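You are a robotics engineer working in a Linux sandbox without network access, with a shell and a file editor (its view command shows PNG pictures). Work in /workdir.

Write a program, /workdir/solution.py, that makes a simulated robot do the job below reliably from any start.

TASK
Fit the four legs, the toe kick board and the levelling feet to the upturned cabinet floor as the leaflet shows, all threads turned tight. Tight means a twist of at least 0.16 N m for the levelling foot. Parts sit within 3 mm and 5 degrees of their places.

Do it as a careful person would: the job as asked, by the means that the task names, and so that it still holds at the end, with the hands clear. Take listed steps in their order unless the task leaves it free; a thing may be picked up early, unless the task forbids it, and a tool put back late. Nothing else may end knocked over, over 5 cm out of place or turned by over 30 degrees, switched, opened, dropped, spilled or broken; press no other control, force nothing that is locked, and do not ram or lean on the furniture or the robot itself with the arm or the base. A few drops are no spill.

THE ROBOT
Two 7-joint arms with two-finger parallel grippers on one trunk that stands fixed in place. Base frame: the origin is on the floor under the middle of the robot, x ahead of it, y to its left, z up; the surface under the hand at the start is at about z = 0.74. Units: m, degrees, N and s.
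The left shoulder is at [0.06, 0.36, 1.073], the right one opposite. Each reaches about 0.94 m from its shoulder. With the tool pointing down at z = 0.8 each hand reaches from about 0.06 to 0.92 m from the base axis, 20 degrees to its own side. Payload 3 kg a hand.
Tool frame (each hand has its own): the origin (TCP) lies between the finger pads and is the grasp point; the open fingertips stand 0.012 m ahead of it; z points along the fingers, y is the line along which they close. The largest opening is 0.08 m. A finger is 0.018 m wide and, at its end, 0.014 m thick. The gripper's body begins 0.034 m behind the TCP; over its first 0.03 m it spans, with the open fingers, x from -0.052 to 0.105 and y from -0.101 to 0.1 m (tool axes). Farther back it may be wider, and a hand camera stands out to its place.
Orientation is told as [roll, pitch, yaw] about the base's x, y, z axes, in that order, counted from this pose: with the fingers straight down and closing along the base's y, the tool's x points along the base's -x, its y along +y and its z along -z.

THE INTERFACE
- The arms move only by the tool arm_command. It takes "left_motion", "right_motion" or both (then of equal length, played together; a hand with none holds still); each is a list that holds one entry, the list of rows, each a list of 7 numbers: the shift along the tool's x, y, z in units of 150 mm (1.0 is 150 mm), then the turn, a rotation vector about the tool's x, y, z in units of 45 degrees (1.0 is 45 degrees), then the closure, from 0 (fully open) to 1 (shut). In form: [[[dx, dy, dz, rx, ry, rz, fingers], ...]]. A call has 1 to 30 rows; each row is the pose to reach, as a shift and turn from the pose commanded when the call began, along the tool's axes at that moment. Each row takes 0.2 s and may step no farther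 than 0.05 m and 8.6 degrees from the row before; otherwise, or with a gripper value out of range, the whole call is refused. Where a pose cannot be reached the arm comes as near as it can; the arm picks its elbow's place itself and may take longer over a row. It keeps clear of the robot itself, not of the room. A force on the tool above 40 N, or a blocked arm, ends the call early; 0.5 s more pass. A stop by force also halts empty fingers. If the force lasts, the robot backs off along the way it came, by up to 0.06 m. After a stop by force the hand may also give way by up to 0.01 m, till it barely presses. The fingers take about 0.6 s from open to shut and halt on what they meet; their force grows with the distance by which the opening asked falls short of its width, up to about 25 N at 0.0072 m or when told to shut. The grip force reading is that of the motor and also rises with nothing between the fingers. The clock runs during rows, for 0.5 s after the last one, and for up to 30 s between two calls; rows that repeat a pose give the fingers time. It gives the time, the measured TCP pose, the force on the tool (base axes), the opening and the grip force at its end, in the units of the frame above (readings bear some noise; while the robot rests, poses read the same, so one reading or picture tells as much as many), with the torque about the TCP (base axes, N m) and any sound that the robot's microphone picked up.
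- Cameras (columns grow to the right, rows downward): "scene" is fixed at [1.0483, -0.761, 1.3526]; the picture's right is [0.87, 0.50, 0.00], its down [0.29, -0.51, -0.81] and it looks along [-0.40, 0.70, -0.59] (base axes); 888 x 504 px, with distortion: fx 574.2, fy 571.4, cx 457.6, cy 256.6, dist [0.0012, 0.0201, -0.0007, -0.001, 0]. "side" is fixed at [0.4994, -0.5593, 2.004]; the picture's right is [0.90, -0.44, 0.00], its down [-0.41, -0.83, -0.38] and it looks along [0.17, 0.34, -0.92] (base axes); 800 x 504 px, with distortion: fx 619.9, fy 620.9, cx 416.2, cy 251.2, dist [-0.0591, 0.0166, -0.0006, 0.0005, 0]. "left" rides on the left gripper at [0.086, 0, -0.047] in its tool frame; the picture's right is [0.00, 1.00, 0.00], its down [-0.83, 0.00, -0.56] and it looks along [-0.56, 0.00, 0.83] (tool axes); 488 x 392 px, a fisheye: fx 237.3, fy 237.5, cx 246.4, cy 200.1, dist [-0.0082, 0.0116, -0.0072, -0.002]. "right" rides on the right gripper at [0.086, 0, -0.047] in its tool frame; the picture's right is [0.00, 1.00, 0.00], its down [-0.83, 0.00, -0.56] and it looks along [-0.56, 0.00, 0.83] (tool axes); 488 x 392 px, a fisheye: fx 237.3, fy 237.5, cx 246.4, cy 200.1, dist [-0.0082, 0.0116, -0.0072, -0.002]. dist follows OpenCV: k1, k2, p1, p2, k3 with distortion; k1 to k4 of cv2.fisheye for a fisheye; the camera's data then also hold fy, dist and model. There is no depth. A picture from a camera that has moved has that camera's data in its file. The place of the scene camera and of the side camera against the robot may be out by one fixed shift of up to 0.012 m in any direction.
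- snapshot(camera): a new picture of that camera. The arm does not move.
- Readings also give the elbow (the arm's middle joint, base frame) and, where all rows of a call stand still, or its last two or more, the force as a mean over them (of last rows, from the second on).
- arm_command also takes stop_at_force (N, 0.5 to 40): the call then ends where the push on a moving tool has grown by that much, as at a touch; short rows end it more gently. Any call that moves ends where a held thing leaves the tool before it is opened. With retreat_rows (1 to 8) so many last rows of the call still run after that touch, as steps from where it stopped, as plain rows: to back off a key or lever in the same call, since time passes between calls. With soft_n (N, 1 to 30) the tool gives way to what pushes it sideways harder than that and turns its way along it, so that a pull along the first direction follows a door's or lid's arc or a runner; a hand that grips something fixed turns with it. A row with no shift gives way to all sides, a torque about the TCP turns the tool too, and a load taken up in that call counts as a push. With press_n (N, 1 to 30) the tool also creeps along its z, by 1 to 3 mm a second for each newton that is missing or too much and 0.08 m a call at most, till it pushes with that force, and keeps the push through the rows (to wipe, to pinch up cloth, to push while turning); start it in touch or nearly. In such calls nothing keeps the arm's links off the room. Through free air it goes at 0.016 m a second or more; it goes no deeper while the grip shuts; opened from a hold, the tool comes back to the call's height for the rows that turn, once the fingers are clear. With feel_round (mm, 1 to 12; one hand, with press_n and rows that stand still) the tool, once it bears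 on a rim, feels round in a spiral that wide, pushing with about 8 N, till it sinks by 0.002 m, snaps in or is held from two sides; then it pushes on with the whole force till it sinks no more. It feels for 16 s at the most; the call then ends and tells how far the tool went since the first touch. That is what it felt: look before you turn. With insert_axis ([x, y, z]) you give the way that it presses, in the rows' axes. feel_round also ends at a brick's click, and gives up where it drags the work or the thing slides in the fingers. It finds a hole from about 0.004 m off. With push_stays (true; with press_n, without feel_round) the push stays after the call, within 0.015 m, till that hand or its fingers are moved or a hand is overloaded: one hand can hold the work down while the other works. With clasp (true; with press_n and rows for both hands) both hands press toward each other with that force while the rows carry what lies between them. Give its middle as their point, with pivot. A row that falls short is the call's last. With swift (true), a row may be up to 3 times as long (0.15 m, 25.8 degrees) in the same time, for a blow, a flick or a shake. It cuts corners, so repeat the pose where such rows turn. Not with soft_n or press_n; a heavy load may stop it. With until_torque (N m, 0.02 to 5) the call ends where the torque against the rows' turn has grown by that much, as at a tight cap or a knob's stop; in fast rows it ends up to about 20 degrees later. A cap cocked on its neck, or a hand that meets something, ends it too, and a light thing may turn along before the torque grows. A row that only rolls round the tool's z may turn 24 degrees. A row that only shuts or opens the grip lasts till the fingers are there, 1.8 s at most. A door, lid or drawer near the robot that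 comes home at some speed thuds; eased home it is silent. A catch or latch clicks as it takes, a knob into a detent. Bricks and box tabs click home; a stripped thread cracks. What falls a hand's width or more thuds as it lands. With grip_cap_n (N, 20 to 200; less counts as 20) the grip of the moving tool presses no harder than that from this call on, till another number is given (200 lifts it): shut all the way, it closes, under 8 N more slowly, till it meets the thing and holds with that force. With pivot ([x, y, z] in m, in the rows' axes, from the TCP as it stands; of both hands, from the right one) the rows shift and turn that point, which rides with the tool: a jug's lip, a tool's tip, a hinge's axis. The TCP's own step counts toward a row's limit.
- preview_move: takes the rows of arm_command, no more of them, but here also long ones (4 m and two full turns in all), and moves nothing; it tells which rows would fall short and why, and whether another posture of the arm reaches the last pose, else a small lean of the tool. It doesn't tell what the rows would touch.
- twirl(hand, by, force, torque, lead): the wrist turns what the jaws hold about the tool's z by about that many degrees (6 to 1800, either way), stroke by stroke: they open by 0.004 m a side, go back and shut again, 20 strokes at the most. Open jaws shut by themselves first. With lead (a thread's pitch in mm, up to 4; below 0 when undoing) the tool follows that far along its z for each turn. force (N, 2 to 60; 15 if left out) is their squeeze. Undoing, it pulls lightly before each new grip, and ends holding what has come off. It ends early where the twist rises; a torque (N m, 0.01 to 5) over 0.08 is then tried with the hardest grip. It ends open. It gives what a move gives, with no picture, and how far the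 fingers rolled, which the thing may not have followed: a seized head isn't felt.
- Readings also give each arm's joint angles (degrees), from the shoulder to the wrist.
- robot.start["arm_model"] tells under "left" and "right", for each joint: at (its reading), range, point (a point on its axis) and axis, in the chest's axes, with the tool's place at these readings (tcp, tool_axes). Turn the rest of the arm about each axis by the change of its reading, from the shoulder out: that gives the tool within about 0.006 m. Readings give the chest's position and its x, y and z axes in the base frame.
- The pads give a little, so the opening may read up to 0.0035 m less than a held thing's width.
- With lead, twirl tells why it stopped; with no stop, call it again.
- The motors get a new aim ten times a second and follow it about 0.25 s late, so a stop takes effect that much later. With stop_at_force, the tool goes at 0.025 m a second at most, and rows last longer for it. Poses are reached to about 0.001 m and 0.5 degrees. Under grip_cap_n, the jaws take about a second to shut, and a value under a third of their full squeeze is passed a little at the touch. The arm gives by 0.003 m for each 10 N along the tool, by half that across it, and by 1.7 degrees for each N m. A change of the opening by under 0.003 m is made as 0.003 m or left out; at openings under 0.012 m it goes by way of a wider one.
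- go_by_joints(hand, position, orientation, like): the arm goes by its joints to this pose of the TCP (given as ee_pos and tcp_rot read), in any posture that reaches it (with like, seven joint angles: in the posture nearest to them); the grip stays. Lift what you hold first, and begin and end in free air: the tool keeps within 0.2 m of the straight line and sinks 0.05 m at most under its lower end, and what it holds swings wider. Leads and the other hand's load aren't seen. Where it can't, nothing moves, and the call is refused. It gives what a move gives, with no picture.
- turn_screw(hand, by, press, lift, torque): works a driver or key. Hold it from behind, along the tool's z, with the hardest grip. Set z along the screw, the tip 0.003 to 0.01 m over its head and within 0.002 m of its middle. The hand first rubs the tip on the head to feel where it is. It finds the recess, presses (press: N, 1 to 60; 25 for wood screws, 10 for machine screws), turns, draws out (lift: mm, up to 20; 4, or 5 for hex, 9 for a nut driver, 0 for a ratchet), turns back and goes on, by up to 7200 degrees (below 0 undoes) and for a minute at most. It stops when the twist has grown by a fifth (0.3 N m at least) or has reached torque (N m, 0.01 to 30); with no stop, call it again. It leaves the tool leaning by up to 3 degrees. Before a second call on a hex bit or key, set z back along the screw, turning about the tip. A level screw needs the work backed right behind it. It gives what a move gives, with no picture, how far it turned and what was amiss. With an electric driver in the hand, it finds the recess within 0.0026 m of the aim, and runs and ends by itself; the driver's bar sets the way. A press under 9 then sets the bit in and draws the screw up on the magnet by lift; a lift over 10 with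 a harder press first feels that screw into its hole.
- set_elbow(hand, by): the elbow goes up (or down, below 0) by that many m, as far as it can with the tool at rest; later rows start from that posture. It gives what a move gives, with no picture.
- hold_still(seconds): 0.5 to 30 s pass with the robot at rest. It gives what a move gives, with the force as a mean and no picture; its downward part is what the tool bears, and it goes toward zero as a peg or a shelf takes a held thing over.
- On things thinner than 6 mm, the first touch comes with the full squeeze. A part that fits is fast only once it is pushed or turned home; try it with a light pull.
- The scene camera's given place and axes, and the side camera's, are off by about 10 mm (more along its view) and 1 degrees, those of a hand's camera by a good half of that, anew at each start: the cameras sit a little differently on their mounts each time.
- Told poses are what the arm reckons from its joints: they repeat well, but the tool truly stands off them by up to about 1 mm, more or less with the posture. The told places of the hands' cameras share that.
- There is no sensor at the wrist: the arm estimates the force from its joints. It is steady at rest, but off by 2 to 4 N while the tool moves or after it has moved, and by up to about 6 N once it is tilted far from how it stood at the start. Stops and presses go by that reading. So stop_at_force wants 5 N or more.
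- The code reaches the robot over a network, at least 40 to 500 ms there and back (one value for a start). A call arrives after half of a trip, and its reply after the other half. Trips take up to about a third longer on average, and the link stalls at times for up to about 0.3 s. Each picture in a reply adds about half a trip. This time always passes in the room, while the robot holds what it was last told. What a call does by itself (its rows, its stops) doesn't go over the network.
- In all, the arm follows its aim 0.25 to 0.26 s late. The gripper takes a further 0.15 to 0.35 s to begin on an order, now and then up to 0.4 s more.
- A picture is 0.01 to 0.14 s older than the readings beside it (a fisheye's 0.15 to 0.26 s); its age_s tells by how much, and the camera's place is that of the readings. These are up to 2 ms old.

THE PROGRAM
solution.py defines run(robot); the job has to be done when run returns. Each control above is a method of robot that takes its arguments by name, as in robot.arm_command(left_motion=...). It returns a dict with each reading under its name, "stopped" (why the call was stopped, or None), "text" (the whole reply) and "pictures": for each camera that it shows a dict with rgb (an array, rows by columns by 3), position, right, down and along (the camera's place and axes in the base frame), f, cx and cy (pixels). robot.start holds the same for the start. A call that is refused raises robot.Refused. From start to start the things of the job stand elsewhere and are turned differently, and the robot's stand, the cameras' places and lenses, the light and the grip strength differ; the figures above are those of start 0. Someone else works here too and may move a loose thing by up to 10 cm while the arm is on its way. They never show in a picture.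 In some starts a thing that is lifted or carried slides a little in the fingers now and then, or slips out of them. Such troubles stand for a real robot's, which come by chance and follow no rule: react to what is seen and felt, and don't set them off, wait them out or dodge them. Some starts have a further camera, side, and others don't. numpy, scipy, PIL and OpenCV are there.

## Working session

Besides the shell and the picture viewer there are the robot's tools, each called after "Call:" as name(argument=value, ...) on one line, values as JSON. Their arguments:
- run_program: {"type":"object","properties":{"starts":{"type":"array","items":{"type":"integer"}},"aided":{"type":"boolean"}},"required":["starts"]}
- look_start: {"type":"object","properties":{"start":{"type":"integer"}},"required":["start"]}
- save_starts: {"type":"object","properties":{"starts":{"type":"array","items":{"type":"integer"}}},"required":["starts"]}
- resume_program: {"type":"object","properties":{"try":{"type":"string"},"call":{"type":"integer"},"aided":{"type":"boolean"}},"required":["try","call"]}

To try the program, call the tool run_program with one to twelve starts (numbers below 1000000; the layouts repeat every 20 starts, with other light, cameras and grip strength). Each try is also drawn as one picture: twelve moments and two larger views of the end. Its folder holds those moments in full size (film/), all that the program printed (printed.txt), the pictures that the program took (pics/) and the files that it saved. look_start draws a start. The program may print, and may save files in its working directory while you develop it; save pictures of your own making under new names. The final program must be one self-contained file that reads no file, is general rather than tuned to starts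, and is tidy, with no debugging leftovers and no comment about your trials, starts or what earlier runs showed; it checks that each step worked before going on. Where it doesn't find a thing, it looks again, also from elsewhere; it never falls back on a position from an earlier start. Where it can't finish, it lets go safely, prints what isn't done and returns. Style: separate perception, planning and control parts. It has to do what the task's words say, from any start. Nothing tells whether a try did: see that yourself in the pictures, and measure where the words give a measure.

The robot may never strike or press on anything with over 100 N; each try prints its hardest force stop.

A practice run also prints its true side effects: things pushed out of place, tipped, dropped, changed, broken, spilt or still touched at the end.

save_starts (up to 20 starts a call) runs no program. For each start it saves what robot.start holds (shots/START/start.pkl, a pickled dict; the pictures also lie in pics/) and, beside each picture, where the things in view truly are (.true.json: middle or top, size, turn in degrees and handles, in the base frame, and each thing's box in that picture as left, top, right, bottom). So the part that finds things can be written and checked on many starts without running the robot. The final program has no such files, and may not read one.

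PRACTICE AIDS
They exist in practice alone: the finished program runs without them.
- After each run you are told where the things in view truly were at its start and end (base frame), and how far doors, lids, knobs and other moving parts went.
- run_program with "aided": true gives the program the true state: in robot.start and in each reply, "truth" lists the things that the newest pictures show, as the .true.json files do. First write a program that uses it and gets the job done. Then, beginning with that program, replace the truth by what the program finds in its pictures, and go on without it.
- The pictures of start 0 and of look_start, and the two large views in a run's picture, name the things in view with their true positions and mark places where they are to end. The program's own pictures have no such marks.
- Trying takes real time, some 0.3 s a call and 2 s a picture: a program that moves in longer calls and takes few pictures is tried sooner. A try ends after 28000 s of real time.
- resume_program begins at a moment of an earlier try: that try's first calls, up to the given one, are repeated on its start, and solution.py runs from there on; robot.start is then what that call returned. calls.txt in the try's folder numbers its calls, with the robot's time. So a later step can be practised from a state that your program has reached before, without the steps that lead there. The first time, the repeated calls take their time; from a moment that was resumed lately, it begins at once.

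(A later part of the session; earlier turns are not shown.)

```bash
cd /workdir && sed -n 331,640p src/p2_perception.py
```

```text
    free = {thing: twists}
    if camera:
        camera.pose, free[camera] = np.eye(4), mount_twists(np.eye(4))
        for view in views:
            view.gripper.pose, free[view.gripper] = view.told_tool, freedoms(view.told_tool, [0.0005] * 3, [0.02] * 3)
    ends = np.cumsum([0] + [len(twists) for twists in free.values()])
    slots = {mover: slice(*ends[k:k + 2]) for k, mover in enumerate(free)}
    priors, amounts = {mover: mover.pose for mover in free}, np.zeros(ends[-1])
    for window in windows:
        slopes, offsets, hits = [np.zeros((0, len(amounts)))], [np.zeros(0)], []
        for view, on_tool in itertools.product(views, (False, True) if camera and window <= 10 else (False,)):
            edges = pad_edges(view) if on_tool else visible_edges(view, thing, scene)
            if not len(edges.points):
                continue
            offset, shown = measure_edges(view, edges, window)
            slope = np.zeros((len(offset), len(amounts)))
            if camera:
                slope[:, slots[camera]] = -edge_motion(view, edges, mount_twists(view.pose))
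            if not on_tool:
                slope[:, slots[thing]] = edge_motion(view, edges, twists)
                hits.extend(shown & (np.abs(offset) < 0.65 * window))
                if camera:
                    slope[:, slots[view.gripper]] = -edge_motion(view, edges, free[view.gripper])
            slopes.append(slope[shown])
            offsets.append(offset[shown])
        slope, offset, change = np.vstack(slopes), np.concatenate(offsets), np.zeros(len(amounts))
        for scale in np.geomspace(window, 0.3 * window, 5):
            weights = 1 / (1 + ((offset - slope @ change) / scale) ** 2) ** 2 / (0.5 * window) ** 2
            change = np.linalg.solve(slope.T * weights @ slope + np.eye(len(amounts)),
                                     slope.T * weights @ offset - amounts)
        amounts += change
        for mover in free:
            mover.pose = moved(priors[mover], free[mover], amounts[slots[mover]])
    return sum(hits) / (len(hits) + 3)


# ---- Searching for a thing

SEARCH_CORNER, SEARCH_SIZE, VOXEL = np.array([0.45, -0.85, TABLE_Z]), np.array([0.6, 1.4, 0.16]), 0.005


def colour_hull(views, known, name, points):
    """From 0 to 1, how well points have a colour in all the views in which no known thing accounts for it."""
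    total, count = np.full(len(points), 0.5 * np.log(0.2)), np.full(len(points), 0.5)
    for view in views:
        colours, depth = view.expected(known)
        if name != "table":
            depth[cv2.dilate(np.uint8(colours == COLOUR_NAMES.index(name)), np.ones((5, 5))) > 0] = 0
        pixels = view.project(points)
        seen = np.linalg.norm(points - view.pose[:3, 3], axis=1) < view.sample(depth, pixels)
        total += seen * view.sample(np.log(0.04 + view.likeness(name)), pixels)
        count += seen
    return np.exp(total / count)


def table_points(step):
    """A grid of points in the plane of the table top."""
    cells = np.indices(np.rint(SEARCH_SIZE[:2] / step).astype(int)).transpose(1, 2, 0)
    return SEARCH_CORNER + np.dstack([step * (cells + 0.5), np.zeros(cells.shape[:2])])


def colour_volume(views, known, name, area):
    """For each voxel over an area of the table, how much a colour stands out there."""
    heights = np.arange(VOXEL / 2, SEARCH_SIZE[2], VOXEL)
    points = table_points(VOXEL)[area][:, None] + np.outer(heights, Z)
    volume = np.zeros((*area.shape, len(heights)))
    volume[area] = colour_hull(views, known, name, points.reshape(-1, 3)).reshape(points.shape[:2])
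    return (volume - 0.6 * uniform_filter(volume, (11, 11, 1))) * (1 - 3 * heights)


def likely_poses(thing, views, known, area, count):
    """Poses in which a thing's solids fill the space that has their colours, the best first."""
    random = np.random.default_rng(len(views))
    probes, volumes = {}, {}
    for name in dict.fromkeys(solid.colour for solid in thing.solids if solid.half.min() > SKIN):
        cores = [solid._replace(half=np.maximum(solid.half - 0.003, 0.001))
                 for solid in thing.solids if solid.colour == name and solid.half.min() > SKIN]
        probes[name] = random.permutation(surface_points(cores, 0.004))[:90]
        volumes[name] = np.pad(colour_volume(views, known, name, area), 1, constant_values=-0.5)

    def merit(turns, positions):
        total = 0
        for name, volume in volumes.items():
            points = probes[name] @ turns.as_matrix().transpose(0, 2, 1) + positions[:, None]
            cells = np.clip(((points - SEARCH_CORNER) / VOXEL + 1).astype(int), 0, np.array(volume.shape) - 1)
            total = total + volume[cells[..., 0], cells[..., 1], cells[..., 2]].mean(axis=1)
        return total

    tumbles = thing.kind not in STANDING_HEIGHT
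    name, seeds = thing.solids[0].colour, 12000
    odds = np.maximum(volumes[name].ravel(), 0) ** 3 + 1e-12
    cells = np.unravel_index(random.choice(len(odds), seeds, p=odds / odds.sum()), volumes[name].shape)
    turns = Rotation.from_euler("xz", random.uniform(0, 360, (seeds, 2)) * (tumbles, 1), degrees=True)
    positions = SEARCH_CORNER + VOXEL * (np.column_stack(cells) - 0.5) - turns.apply(random.choice(probes[name], seeds))
    if not tumbles:
        positions[:, 2] = STANDING_HEIGHT[thing.kind]
    reach = np.linalg.norm(probes[name], axis=1).max()
    chains, tries = 80, 20
    best = np.argsort(-merit(turns, positions))[:chains]
    for size in np.geomspace(0.02, 0.002, 16):
        noise = random.normal(0, size / 2, (chains, tries, 6)) * (1, 1, tumbles, tumbles, tumbles, 1)
        noise[:, 0] = 0
        noise, parents = noise.reshape(-1, 6), np.repeat(best, tries)
        turns = Rotation.from_rotvec(noise[:, 3:] / reach * 1.5) * turns[parents]
        positions = positions[parents] + noise[:, :3]
        merits = merit(turns, positions)
        best = merits.reshape(chains, tries).argmax(axis=1) + tries * np.arange(chains)
    poses = []
    for index in best[np.argsort(-merits[best])]:
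        pose = shift(positions[index])
        pose[:3, :3] = turns[int(index)].as_matrix()
        if all(distance(pose, other) > 0.012 or angle_between(pose[:3, 2], other[:3, 2]) > 25 for other in poses):
            poses.append(pose)
    return poses[:count]


def could_rest(thing, others):
    """Whether a thing touches something that could bear it, and its body lies in no other's."""
    bodies = [Thing(other.kind, other.pose, other.solids[:1]) for other in others]
    return (gap_to(others, transform(thing.pose, SURFACES[thing.kind])) < HOLDER_SEAT + 0.004
            and gap_to(bodies, transform(thing.pose, surface_points(thing.solids[:1], 0.008))) > -0.005)


def best_fit(thing, poses, views, known, camera=None):
    """Fits a thing from each of some poses and leaves it at the best.  Returns how well that shows."""
    def attempt(pose):
        thing.pose = pose
        return fit(views, known, thing, leeway(thing), WIDE_WINDOWS, camera) * could_rest(thing, known)
    return attempt(poses[0] if len(poses) == 1 else max(poses, key=attempt))


def end_for_end(thing, pose):
    """The pose in which a thing takes up about the same space, turned over."""
    middle = thing.solids[0].centre
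    return pose @ shift(middle) @ turn(Y, 180) @ shift(-middle)


# ---- What is believed about the things on the table

SEEN, FOUND, CLEARLY_SEEN = 0.5, 0.62, 0.8
QUARTER_TURNS, ANY_TURN = range(0, 360, 90), range(0, 360, 30)


class Scene:
    """The things on the table, kept up to date from the views."""

    def __init__(self):
        self.floor, self.rack, self.holder, self.board = map(Thing, ("floor", "rack", "holder", "board"))
        self.legs = [Thing("leg") for _ in SOCKETS]
        self.feet = [Thing("foot") for _ in SOCKETS]
        self.things = [self.floor, self.rack, self.holder, self.board] + self.legs + self.feet
        self.stands = {
            "leg": [Place(self.rack, shift(x, y, 0), QUARTER_TURNS, SPIGOT_LENGTH) for x, y in RACK_HOLES if y > 0],
            "foot": [Place(self.rack, shift(x, y, 0), ANY_TURN, STUD_LENGTH) for x, y in RACK_HOLES if y < 0],
            "board": [Place(self.holder, shift(0, 0, HOLDER_SEAT + BOARD_HEIGHT / 2), (0, 180),
                            HOLDER_HEIGHT - HOLDER_SEAT)]}
        self.goals = {
            "leg": [Place(self.floor, shift(x, y, SOCKET_HEIGHT), QUARTER_TURNS, SPIGOT_LENGTH) for x, y in SOCKETS],
            "foot": [Place(leg, shift(0, 0, LEG_HEIGHT + THREAD_LENGTH), ANY_TURN, STUD_LENGTH - THREAD_LENGTH)
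                     for leg in self.legs],
            "board": [Place(self.floor, shift(0, SOCKETS[0][1] + RING_OFFSET, BOARD_HEIGHT / 2), (0,),
                            SOCKET_HEIGHT + LEG_HEIGHT - BOARD_HEIGHT / 2 - RING_Z[0], BOARD_VEER)]}
        self.views = deque(maxlen=16)
        self.area = np.zeros(table_points(VOXEL).shape[:2], np.uint8)

    @property
    def lost(self):
        return [thing for thing in self.things if thing.lost]

    def known(self, *but):
        return [thing for thing in self.things if not thing.lost and thing not in but]

    def free(self, places):
        """Those of the places that are empty and can be used."""
        return [place for place in places if all(thing.place is not place for thing in self.things)
                and not place.base.lost and (place.base.kind != "leg" or place.base.root is self.floor)]

    def free_places(self, kind):
        return self.free(self.goals.get(kind, []) + self.stands.get(kind, []))

    def riders(self, base):
        """All that sits on a thing, and on that."""
        direct = [thing for thing in self.known() if thing.place and thing.place.base is base]
        return direct + [rider for thing in direct for rider in self.riders(thing)]

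    def move(self, thing, pose):
        """Notes a new pose for a thing; what sits on it goes along."""
        for rider in self.riders(thing):
            rider.pose = pose @ invert(thing.pose) @ rider.pose
        thing.pose, thing.lost = pose, False

    def true_seat(self, part):
        """The pose that a part has in its place in the finished work, but for its turn about its axis."""
        if part.kind == "foot":
            return raised(self.true_seat(part.place.base), LEG_HEIGHT)
        return part.place.pose()

    def misfit(self, part):
        """How far a part sits off its place, as a share of what is allowed."""
        off = part.pose[:3, 3] - self.true_seat(part)[:3, 3]
        return max(np.hypot(off[0], off[1]) / 0.003, off[2] / 0.0025, tilt_of(part.pose) / 5)

    def refit(self, views, thing, least=SEEN):
        """Corrects the pose of a thing that is about as believed.  Returns whether it showed."""
        start = thing.pose
        if thing.kind in STANDING_HEIGHT:
            start = upright([*start[:2, 3], STANDING_HEIGHT[thing.kind]], yaw_of(start))
        trial = thing.at(start, thing.place)
        shown = fit(views, self.known(thing), trial, leeway(trial), WINDOWS) >= least
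        if shown:
            self.move(thing, trial.pose)
        return shown

    def refit_held(self, view, part):
        """Finds how a part lies in the fingers, where it may have slid.  Returns whether it showed."""
        tool, known = view.gripper.pose, self.known(part)

        def attempt(pose, freedom=1.0, windows=CLOSE_WINDOWS):
            trial = part.at(pose)
            twists = freedoms(tool, (0.002, 0.0007, 0.003), (0.3, 2.5, 0.3))
            if part.kind == "leg":
                twists.append(swing(pose[:3, 2], pose[:3, 3], 4))
            return fit([view], known, trial, freedom * np.array(twists), windows), trial.pose

        unmoved = attempt(part.pose, 0.05, CLOSE_WINDOWS[-2:])
        results = [(unmoved[0] + 0.15, unmoved[1]), attempt(part.pose)]
        if max(quality for quality, _ in results) < CLEARLY_SEEN:
            results += [attempt(shift(0, 0, -slid) @ tool @ turn(Y, tipped) @ invert(tool) @ part.pose)
                        for slid in np.arange(0, 0.04, 0.004) for tipped in (0, -10, 10)]
        quality, pose = max(results, key=lambda result: result[0])
        if quality >= SEEN:
            part.pose = pose
        return quality >= SEEN

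    def refit_spigot(self, view, leg):
        """Finds which way the square spigot of a held leg is turned."""
        known = self.known(leg) + [Thing("leg", leg.pose, leg.solids[:1])]

        def attempt(spin):
            trial = Thing("leg", leg.pose @ turn(Z, spin), leg.solids[1:2])
            twists = [swing(leg.pose[:3, 2], leg.pose[:3, 3], 8)] + freedoms(leg.pose, [0.0003] * 3, [0] * 3)
            return fit([view], known, trial, twists, WINDOWS[1:]), rotation_between(leg.pose, trial.pose)[2]

        quality, spin = max(map(attempt, range(-45, 45, 10)))
        if quality >= SEEN:
            leg.pose = leg.pose @ turn(Z, spin)

    def search(self, views, thing, guesses=(), camera=None):
        """Searches the whole table for a thing.  Returns whether it was found."""
        known, trial = self.known(thing, *self.riders(thing)), thing.at(None)
        if thing is self.rack:
            trial.solids = thing.solids + [
                solid._replace(centre=solid.centre + place.offset[:3, 3])
                for kind in ("leg", "foot") for place in self.stands[kind] for solid in SHAPES[kind][:1]]
        poses = likely_poses(trial, views, known, self.table_area(), 5)
        if thing.kind not in STANDING_HEIGHT:
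            poses += [end_for_end(thing, pose) for pose in poses]
        if best_fit(trial, poses + list(guesses), views, known, camera) < FOUND:
            return False
        if thing is self.floor:
            facing = -90 if thing.pose is None else yaw_of(thing.pose)
            if abs(wrap(yaw_of(trial.pose) - facing)) > 90:
                trial.pose = trial.pose @ turn(Z, 180)
        self.move(thing, trial.pose)
        return True

    def take_stock(self, views, parts):
        """Notes which of the parts stand in their stands."""
        for part, place in zip(parts, self.stands[parts[0].kind]):
            part.pose, part.place, part.lost = place.pose(), place, False
        for part in parts:
            if not self.refit(views, part):
                part.lose()

    def note_place(self, part):
        """Notes which place a part sits in, if any."""
        for place in self.free_places(part.kind):
            for yaw in place.yaws:
                seat = place.pose(yaw)
                askew = (np.linalg.norm(rotation_between(seat, part.pose)) if part.kind == "board"
                         else angle_between(seat[:3, 2], part.pose[:3, 2]))
                off = transform(invert(seat), part.pose[:3, 3])
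                sunk = THREAD_LENGTH if place.base.kind == "leg" else 0
                if np.hypot(off[0], off[1]) < 0.004 and -sunk - 0.004 < off[2] < 0.004 and askew < 6:
                    part.pose, part.place = raised(seat, np.clip(off[2], -sunk, 0)), place
                    return

    def is_bare(self, points):
        """Whether the bare table top shows at each of some points."""
        return colour_hull(self.views, self.known(), "table", points.reshape(-1, 3)).reshape(points.shape[:-1]) > 0.35

    def table_area(self):
        """Which columns of voxels stand over the table, as far as it has been seen."""
        bare = cv2.erode(np.uint8(self.is_bare(table_points(VOXEL))), np.ones((5, 5)))
        if bare.any():
            self.area = cv2.fillConvexPoly(self.area, cv2.convexHull(cv2.findNonZero(bare | self.area)), 1)
        return cv2.dilate(self.area, np.ones((9, 9))) > 0
```

```bash
cd /workdir && cat src/p3_planning.py src/p4_control.py
```

```text
# =============================================================================================
# Planning
# =============================================================================================

WRIST_BACK, WRIST_OFFSET, WRIST_RADIUS, ARM_LENGTH = 0.207, 0.088, 0.06, 0.719
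MOST_TILT, MOST_ROLL, LEAST_SPARE = 66, 150, 0.004
HAND_POINTS = surface_points(HAND_SOLIDS, 0.06)
FINGER_POINTS = surface_points(finger_solids(0.05), 0.06)


def tool_at(position, heading=0.0, tilt=0.0):
    """A tool pose whose fingers point down and, by the tilt, toward the heading."""
    return upright(position, heading) @ turn(Y, -tilt) @ TOOL_DOWN


class Reach:
    """Where an arm can take its tool.  The methods take one pose or many."""

    def __init__(self, shoulder):
        self.shoulder, self.side = shoulder, np.sign(shoulder[1])
        self.rest = tool_at(shoulder + (0.44, 0.09 * self.side, -0.02))

    def _inward(self, tools):
        """The direction across the tool in which the wrist stands off toward the shoulder."""
        along, back = tools[..., :3, 2], self.shoulder - tools[..., :3, 3]
        return unit(back - along * np.sum(back * along, axis=-1, keepdims=True))

    def wrist(self, tools):
        return tools[..., :3, 3] - WRIST_BACK * tools[..., :3, 2] + WRIST_OFFSET * self._inward(tools)

    def spare(self, tools):
        """By how much the arm could stretch farther."""
        return ARM_LENGTH - np.linalg.norm(self.wrist(tools) - self.shoulder, axis=-1)

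    def roll(self, tools):
        """How far the last joint is from the middle of its range."""
        inward = self._inward(tools)
        sine, cosine = (np.sum(inward * tools[..., :3, axis], axis=-1) for axis in (1, 0))
        return wrap(np.degrees(np.arctan2(sine, cosine)) + 45 * self.side)

    def heading(self, position):
        return np.degrees(np.arctan2(position[1] - self.shoulder[1], position[0] - self.shoulder[0]))

    def strain(self, tools):
        """How awkward tool poses are; inf where they are out of reach or meet the table."""
        tilt, spare, roll = angle_between(tools[..., :3, 2], -Z), self.spare(tools), self.roll(tools)
        lowest = [(tools[..., 2, :3] @ points.T).min(axis=-1) + tools[..., 2, 3] - TABLE_Z
                  for points in (FINGER_POINTS, HAND_POINTS)]
        possible = ((tilt < MOST_TILT) & (spare > LEAST_SPARE) & (np.abs(roll) < MOST_ROLL)
                    & (lowest[0] > 0.001) & (lowest[1] > 0.005)
                    & (self.wrist(tools)[..., 2] > TABLE_Z + WRIST_RADIUS))
        cost = (tilt / 25) ** 2 + ((roll - 45 * self.side) / 200) ** 2 + np.maximum(0.018 - spare, 0) / 0.02
        return np.where(possible, cost, np.inf)

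    def between(self, start, goal, count=40):
        """Poses on the straight way between two, turning the way round that the last joint allows."""
        poses = []
        for share in np.linspace(0, 1, count):
            along = unit((1 - share) * start[:3, 2] + share * goal[:3, 2])
            pose = shift((1 - share) * start[:3, 3] + share * goal[:3, 3])
            across = unit(np.cross(along, -X))
            pose[:3, :3] = np.column_stack([np.cross(across, along), across, along])
            roll = (1 - share) * self.roll(start) + share * self.roll(goal)
            poses.append(pose @ turn(Z, self.roll(pose) - roll))
        return np.array(poses)

    def vantages(self, centre):
        """Tool poses from which the camera sees a spot on the table from several sides."""
        poses = []
        for turned, tilt, height in ((80 * self.side, 0, 0.93), (0, 0, 0.99), (0, 28, 0.95), (-95 * self.side, 0, 0.93)):
            heading = self.heading(centre) + turned
            pose = tool_at(transform(upright([*centre[:2], height], heading), (-0.05 - 0.004 * tilt, 0, 0)), heading, tilt)
            while self.spare(pose) < 0.02:
                pose[:2, 3] += 0.01 * unit(self.shoulder - pose[:3, 3])[:2]
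            poses.append(pose)
        return poses


# ---- Keeping clear of things

class Obstacles:
    """Points on the surfaces of some things."""

    def __init__(self, things):
        self.points = np.vstack([np.zeros((0, 3))] + [transform(thing.pose, SURFACES[thing.kind])
                                                      for thing in things])

    def gap(self, solids, pose, most=0.1):
        """The distance to some solids at a pose, up to a limit."""
        low = np.min([solid.centre - solid.half for solid in solids], axis=0) - most
        high = np.max([solid.centre + solid.half for solid in solids], axis=0) + most
        points = transform(invert(pose), self.points)
        points = points[np.all((points > low) & (points < high), axis=1)]
        return min(signed_distance(solid, points).min(initial=most) for solid in solids)

    def admit(self, reach, tool, opening, margin=0.0007):
        """Whether the fingers, the hand and the wrist have room."""
        wide = margin + 0.005
        return (self.gap(finger_solids(opening), tool, margin) >= margin and self.gap(HAND_SOLIDS, tool, wide) >= wide
                and np.linalg.norm(self.points - reach.wrist(tool), axis=1).min(initial=1) > WRIST_RADIUS + margin)


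def route(reach, start, goal, opening, obstacles, load=None):
    """Waypoints from above a start to above a goal, no higher than it takes to pass over everything."""
    def passable(tool):
        if not obstacles.admit(reach, tool, opening, 0.012):
            return False
        if load is None:
            return True
        hanging = raised(tool @ invert(start) @ load.pose, -0.015)
        return (obstacles.gap(load.solids, hanging, 0.012) >= 0.012
                and transform(hanging, SURFACES[load.kind])[:, 2].min() > TABLE_Z + 0.012)

    crossing = reach.between(start, goal)
    for height in np.arange(min(start[2, 3], goal[2, 3]), 1.05, 0.01):
        crossing[:, 2, 3] = np.maximum(crossing[:, 2, 3], height)
        if all(map(passable, crossing[::2])):
            break
    return list(crossing)


# ---- Grasps, as tool poses in the frame of the part

# The approach is where the fingers shut; the hold is where the tool then is against the part.
Grasp = namedtuple("Grasp", "approach hold opening cost")
TILTS = [*range(-40, 41, 5), *range(-140, -45, 10), *range(50, 141, 10)]
FINGER_ROOM = 0.024


def round_grasps(point, width, backs, cost=0.0, headings=range(0, 360, 15), tilts=TILTS):
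    """Grasps across a round body from all sides; backs tells what it costs to stay back by so much."""
    return [Grasp(pose, pose, min(width + FINGER_ROOM, FULL_OPENING), cost + extra)
            for heading in headings for tilt in tilts for tool in [tool_at(point, heading, tilt)]
            for back, extra in backs.items() for pose in [tool @ shift(0, 0, -back)]]


def plate_grasps():
    """Grasps on the board's upper edge.  Taken askew, the plate turns flat to the pads as they shut."""
    grasps = []
    for x, heading, tilt, askew in itertools.product((0, -0.04, 0.04), (0, 180), (0, -15, 15), range(-45, 46, 9)):
        hold = tool_at((x, 0, BOARD_HEIGHT / 2 - 0.022 + 0.00015 * abs(tilt)), heading, tilt)
        approach = hold @ shift(0, 0, -0.004 * bool(askew)) @ turn(X, askew)
        grasps.append(Grasp(approach, hold, 0.04 + abs(askew) * 0.0008, abs(x) * 30 + abs(askew) / 9))
    return grasps


GRASPS = {
    "leg": round_grasps((0, 0, LEG_HEIGHT - 0.025), 2 * LEG_RADIUS, {0: 0, 0.003: 0.2, 0.006: 0.5}),
    "foot": (round_grasps((0, 0, FOOT_THICKNESS / 2), 2 * FOOT_RADIUS, {0: 0, 0.007: 0.1, 0.0095: 0.3, 0.012: 1})
             + round_grasps((0, 0, -0.013), 2 * STUD_RADIUS, {0: 0}, 1, tilts=range(-140, 141, 10))),
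    "board": plate_grasps() + [
        grasp for x in (-0.105, 0.105)
        for grasp in round_grasps((x, -RING_OFFSET, np.mean(RING_Z)), 2 * RING_RADIUS, {0: 0, 0.004: 0.5}, 4, (-90, 90))],
}


def floor_grasps(scene):
    """Grasps by which to draw the floor along: on each socket, or on the topmost part in it."""
    grasps = []
    for x, y in SOCKETS:
        point, width = (x, y, 0.02), SOCKET_WIDTH
        for part in scene.riders(scene.floor):
            seat = transform(invert(scene.floor.pose), part.pose[:3, 3])
            if part.kind != "board" and np.hypot(seat[0] - x, seat[1] - y) < 0.02:
                rise, radius = (LEG_HEIGHT - 0.03, LEG_RADIUS) if part.kind == "leg" else (FOOT_THICKNESS, FOOT_RADIUS)
                point, width = seat + rise * Z, 2 * radius
        grasps += round_grasps(point, width, {0: 0}, 20 * point[2] + 2 * y, QUARTER_TURNS, (0, -15, 15))
    return grasps


# ---- Choosing what goes where

Move = namedtuple("Move", "cost arm part grasp place yaw")

# By how much a part is tipped over when it is let go on the table, and by how much it then lies.
RESTS = {"leg": [(90, 90)], "foot": [(56, 56), (75, 56)], "board": [(-90, -90)]}


def lying(kind, spot, heading, tipped):
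    """The pose of a part that touches the table at a spot, its lower end tipped toward a heading."""
    pose = upright([*spot, 0], heading - 90 * np.sign(tipped)) @ turn(X, tipped)
    return raised(pose, TABLE_Z - transform(pose, SURFACES[kind])[:, 2].min())


class Planner:
    """Chooses arms, grasps and places from what is believed about the scene."""

    def __init__(self, scene, arms):
        self.scene, self.arms = scene, arms

    @staticmethod
    def _within_reach(part, pose, places, arms, grasps):
        """The moves of a part from a pose (None: it is in the hand) to the places, the easiest first."""
        approaches, holds, _, costs = (np.array(column) for column in zip(*grasps))
        targets = [(arm, place, yaw) for arm in arms for place in places for yaw in place.yaws]
        picks = {arm: costs + (0 if pose is None else arm.reach.strain(pose @ approaches)) for arm in arms}
        table = np.full((len(targets), len(grasps)), np.inf)
        for row, (arm, place, yaw) in zip(table, targets):
            usable = np.isfinite(picks[arm])
            row[usable] = picks[arm][usable] + arm.reach.strain(place.pose(yaw) @ holds[usable])
        possible = np.flatnonzero(np.isfinite(table))
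        for index in possible[np.argsort(table.flat[possible])]:
            arm, place, yaw = targets[index // len(grasps)]
            yield Move(table.flat[index], arm, part, grasps[index % len(grasps)], place, yaw)

    def moves(self, part, places, pose=None, grasps=None):
        """The moves of a part to the places for which there is also room, the easiest first."""
        pose = part.pose if pose is None else pose
        riders = self.scene.riders(part)
        others = self.scene.known(part, *riders)
        before, after = Obstacles(others + riders + [part.at(pose)]), Obstacles(others)
        pickable, trials = {}, 0
        for move in self._within_reach(part, pose, places, self.arms, grasps or GRASPS[part.kind]):
            key, reach, grasp = (move.arm, id(move.grasp)), move.arm.reach, move.grasp
            if key not in pickable:
                pickable[key] = all(before.admit(reach, raised(pose @ grasp.approach, rise), grasp.opening)
                                    for rise in (0, 0.015, 0.03))
            if pickable[key]:
                if after.admit(reach, move.place.pose(move.yaw) @ grasp.hold, grasp.opening):
                    yield move
                trials += 1
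                if trials > 400:
                    return

    def placing(self, move, places, hold):
        """The easiest way to one of the places for a part that is in the hand with this hold."""
        grasp, obstacles = move.grasp._replace(hold=hold), Obstacles(self.scene.known(move.part))
        for option in self._within_reach(move.part, None, places, [move.arm], [grasp]):
            if obstacles.admit(move.arm.reach, option.place.pose(option.yaw) @ hold, grasp.opening):
                return option
        return None

    def next_moves(self, parts):
        """Moves that bring one of the parts to a place in the work or nearer to that, the best first.

        Parts and places are paired so that no part is left with a place that no arm can take it to.
        """
        def least_cost(part, place):
            moves = self._within_reach(part, part.pose, [place], self.arms, GRASPS[part.kind])
            return next((move.cost for move in moves), 100)

        parts = sorted(parts, key=lambda part: part.pose[0, 3])
        places = self.scene.free(self.scene.goals[parts[0].kind])
        for i, j in zip(*linear_sum_assignment([[least_cost(part, place) for place in places] for part in parts])):
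            yield from itertools.islice(self.moves(parts[i], [places[j]]), 4)
        for part in parts:
            yield from itertools.islice(self.moves(part, places), 4)
        for part in parts:
            yield from self.detours(part, places)

    def detours(self, part, places):
        """Moves that put a part in a stand or on the table so that it can be taken better from there."""
        stands = [stand for stand in self.scene.free(self.scene.stands[part.kind])
                  if any(self.moves(part, places, stand.pose()))]
        for stand in stands:
            yield from itertools.islice(self.moves(part, [stand]), 4)
        for place, rest in itertools.islice(self.table_places(part), 24):
            moves = list(itertools.islice(self.moves(part, [place]), 2))
            if moves and any(self.moves(part, places + stands, rest)):
                yield from moves

    def table_places(self, part):
        """Places on the bare table where a part may be laid down, each with the pose that it comes to."""
        step, surface = 0.01, SURFACES[part.kind]
        points = table_points(step)
        bare = self.scene.is_bare(points)
        for solid in part.solids:
            bare |= signed_distance(solid, transform(invert(part.pose), points)) < 0.03
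        bare = cv2.erode(np.uint8(bare), np.ones((5, 5)), borderValue=0) > 0
        obstacles, yaws = Obstacles(self.scene.known(part)), (0,) if part.kind == "board" else range(0, 360, 15)
        spots = points[::5, ::5, :2][bare[::5, ::5]]
        remoteness = np.linalg.norm(spots - part.pose[:2, 3], axis=1) + spots[:, 0]
        for spot, turned, (release, rest) in itertools.product(spots[np.argsort(remoteness)], (0, -50, 50),
                                                                RESTS[part.kind]):
            heading = min((arm.reach.heading(spot) for arm in self.arms), key=abs) + turned
            pose = lying(part.kind, spot, heading, rest)
            cells = np.clip(((transform(pose, surface) - SEARCH_CORNER)[:, :2] / step).astype(int), 0, np.array(bare.shape) - 1)
            if bare[cells[:, 0], cells[:, 1]].all() and obstacles.gap(part.solids, pose) > 0.03:
                yield Place(None, lying(part.kind, spot, heading, release), yaws), pose

    def socket_spare(self, floor_pose):
        """By how much the arms could stretch farther when working straight down at the farthest socket."""
        tools = np.array([tool_at(transform(floor_pose, (x, y, LEG_HEIGHT + 0.05))) for x, y in SOCKETS])
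        return np.max([arm.reach.spare(tools) for arm in self.arms], axis=0).min()

    def is_handy(self, working_pose):
        """Whether the floor lies near enough to its working place."""
        pose = self.scene.floor.pose
        return (self.socket_spare(pose) > 0.025 and distance(pose, working_pose) < 0.025
                and abs(wrap(yaw_of(pose) - yaw_of(working_pose))) < 7)

    def working_place(self):
        """The nearest place for the floor, square to the robot, with all sockets in reach and room around it."""
        floor, obstacles = self.scene.floor, Obstacles(self.scene.known(self.scene.floor))
        steps = sorted(itertools.product(np.arange(-0.25, 0.25, 0.005), repeat=2), key=lambda step: np.hypot(*step))
        for room in (0.075, 0.05, 0.02):
            for step in steps:
                pose = upright(floor.pose[:3, 3] + (*step, 0), -90)
                if self.socket_spare(pose) > 0.05 and obstacles.gap(floor.solids[:1], pose) > room:
                    return Place(None, pose)
        return None


# =============================================================================================
# Control
# =============================================================================================

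SHIFT_UNIT, TURN_UNIT, ROWS_A_CALL, TURN_A_ROW = 0.15, 45.0, 22, 7.5
FREE_STEP, NEAR_STEP, SLOW_STEP = 0.035, 0.02, 0.008  # metres a row


class Mishap(Exception):
    """A step went wrong in a way that another look and another try may mend."""


def spaced(waypoints, step):
    """Evenly spaced poses along waypoints, from after the first to the last."""
    turns = [rotation_between(a, b) for a, b in zip(waypoints, waypoints[1:])]
    efforts = np.cumsum([0] + [max(distance(a, b) / step, np.linalg.norm(turned) / TURN_A_ROW, 1e-6)
                               for a, b, turned in zip(waypoints, waypoints[1:], turns)])
    poses = []
    for index in np.interp(np.linspace(0, efforts[-1], int(efforts[-1]) + 2)[1:], efforts, range(len(efforts))):
        k = min(int(index), len(turns) - 1)
        share = index - k
        pose = waypoints[k] @ turn(turns[k], share * np.linalg.norm(turns[k]))
        pose[:3, 3] += share * (waypoints[k + 1][:3, 3] - waypoints[k][:3, 3])
        poses.append(pose)
    return poses


class Arm:
    """One arm with its gripper and its camera, and the part that it holds."""

    def __init__(self, robot, name):
        self.robot, self.name = robot, name
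        self.reach = Reach(np.add(robot.start["chest position"], robot.start["arm_model"][name]["point"][0]))
        self.closure, self.load, self.hold, self.at_work = 0.0, None, None, False
        self._read(robot.start)
        self.camera = HandCamera(robot.start["pictures"][name], self.pose)

    def _read(self, reply):
        self.pose = shift(reply[self.name + "_ee_pos"])
        self.pose[:3, :3] = Rotation.from_euler("xyz", reply[self.name + "_tcp_rot"], degrees=True).as_matrix()
        self.pose = self.pose @ TOOL_DOWN
        self.opening, self.stopped = reply[self.name + "_gripper_width"], reply.get("stopped") or ""
        if self.load:
            self.load.pose = self.pose @ invert(self.hold)
            if "left the tool" in self.stopped or self.opening < 0.004:
                part, self.load = self.load, None
                part.lose()
                raise Mishap(f"the {part.kind} left the fingers")

    def _motion(self, poses):
        rows = [[*transform(invert(self.pose), pose[:3, 3]) / SHIFT_UNIT,
                 *rotation_between(self.pose, pose) / TURN_UNIT, self.closure] for pose in poses]
        return {self.name + "_motion": [np.array(rows).tolist()]}

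    def _command(self, poses, **options):
        self._read(self.robot.arm_command(**self._motion(poses), **options))

    def can_follow(self, waypoints):
        return "short" not in self.robot.preview_move(**self._motion(waypoints))["text"]

    def follow(self, stretches):
        """Goes through free air along stretches, each some waypoints and a step, and comes to rest."""
        poses = [self.pose]
        for waypoints, step in stretches:
            poses += spaced([poses[-1], *waypoints], step)
        poses = poses[1:] + poses[-1:] * 3
        for part in np.array_split(poses, -(-len(poses) // ROWS_A_CALL)):
            self._command(part)
            if self.stopped:
                self.at_work = True
                raise Mishap(f"the {self.name} arm was stopped: {self.stopped}")

    def go(self, goal, step=NEAR_STEP):
        self.follow([([goal], step)])

    def feel_toward(self, waypoints, force):
        """Goes slowly along waypoints till the push grows by a force.  Returns whether it got there."""
        poses = spaced([self.pose, *waypoints], 0.01)
        for part in np.array_split(poses + poses[-1:], -(-len(poses) // ROWS_A_CALL)):
            self._command(part, stop_at_force=force)
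            if self.stopped:
                return False
        return True

    def feel_for_hole(self, force):
        """Presses the held part down on a rim and feels round for the hole."""
        self._command([self.pose] * 3, press_n=force, feel_round=4, insert_axis=list(-self.pose[2, :3]))

    def wait(self, seconds):
        self._read(self.robot.hold_still(seconds=seconds))

    def aim_opening(self, width):
        """Sets the opening that the fingers go to with the next motion."""
        self.closure = float(np.clip(1 - width / FULL_OPENING, 0, 1))

    def shut(self):
        """Shuts the fingers.  Returns whether something is between them."""
        self.aim_opening(0)
        self._command([self.pose])
        return self.opening > 0.006

    def take(self, part, hold):
        self.load, self.hold, part.place = part, hold, None

    def release(self, width=FULL_OPENING):
        self.load = None
        self.aim_opening(width)
        self._command([self.pose])

    def twirl(self, degrees, torque):
        """Screws in what is between the fingers.  Returns whether the twist rose to the torque."""
        lead = 1000 * THREAD_PITCH * float(np.sign(degrees))
        self._read(self.robot.twirl(hand=self.name, by=degrees, force=20, torque=torque, lead=lead))
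        self.aim_opening(self.opening)
        return "torque" in self.stopped

    def look(self):
        view = View(self.camera, self.robot.snapshot(camera=self.name)["pictures"][self.name], self.opening)
        self.pose = view.told_tool
        if self.load:
            self.load.pose = self.pose @ invert(self.hold)
        return view
```

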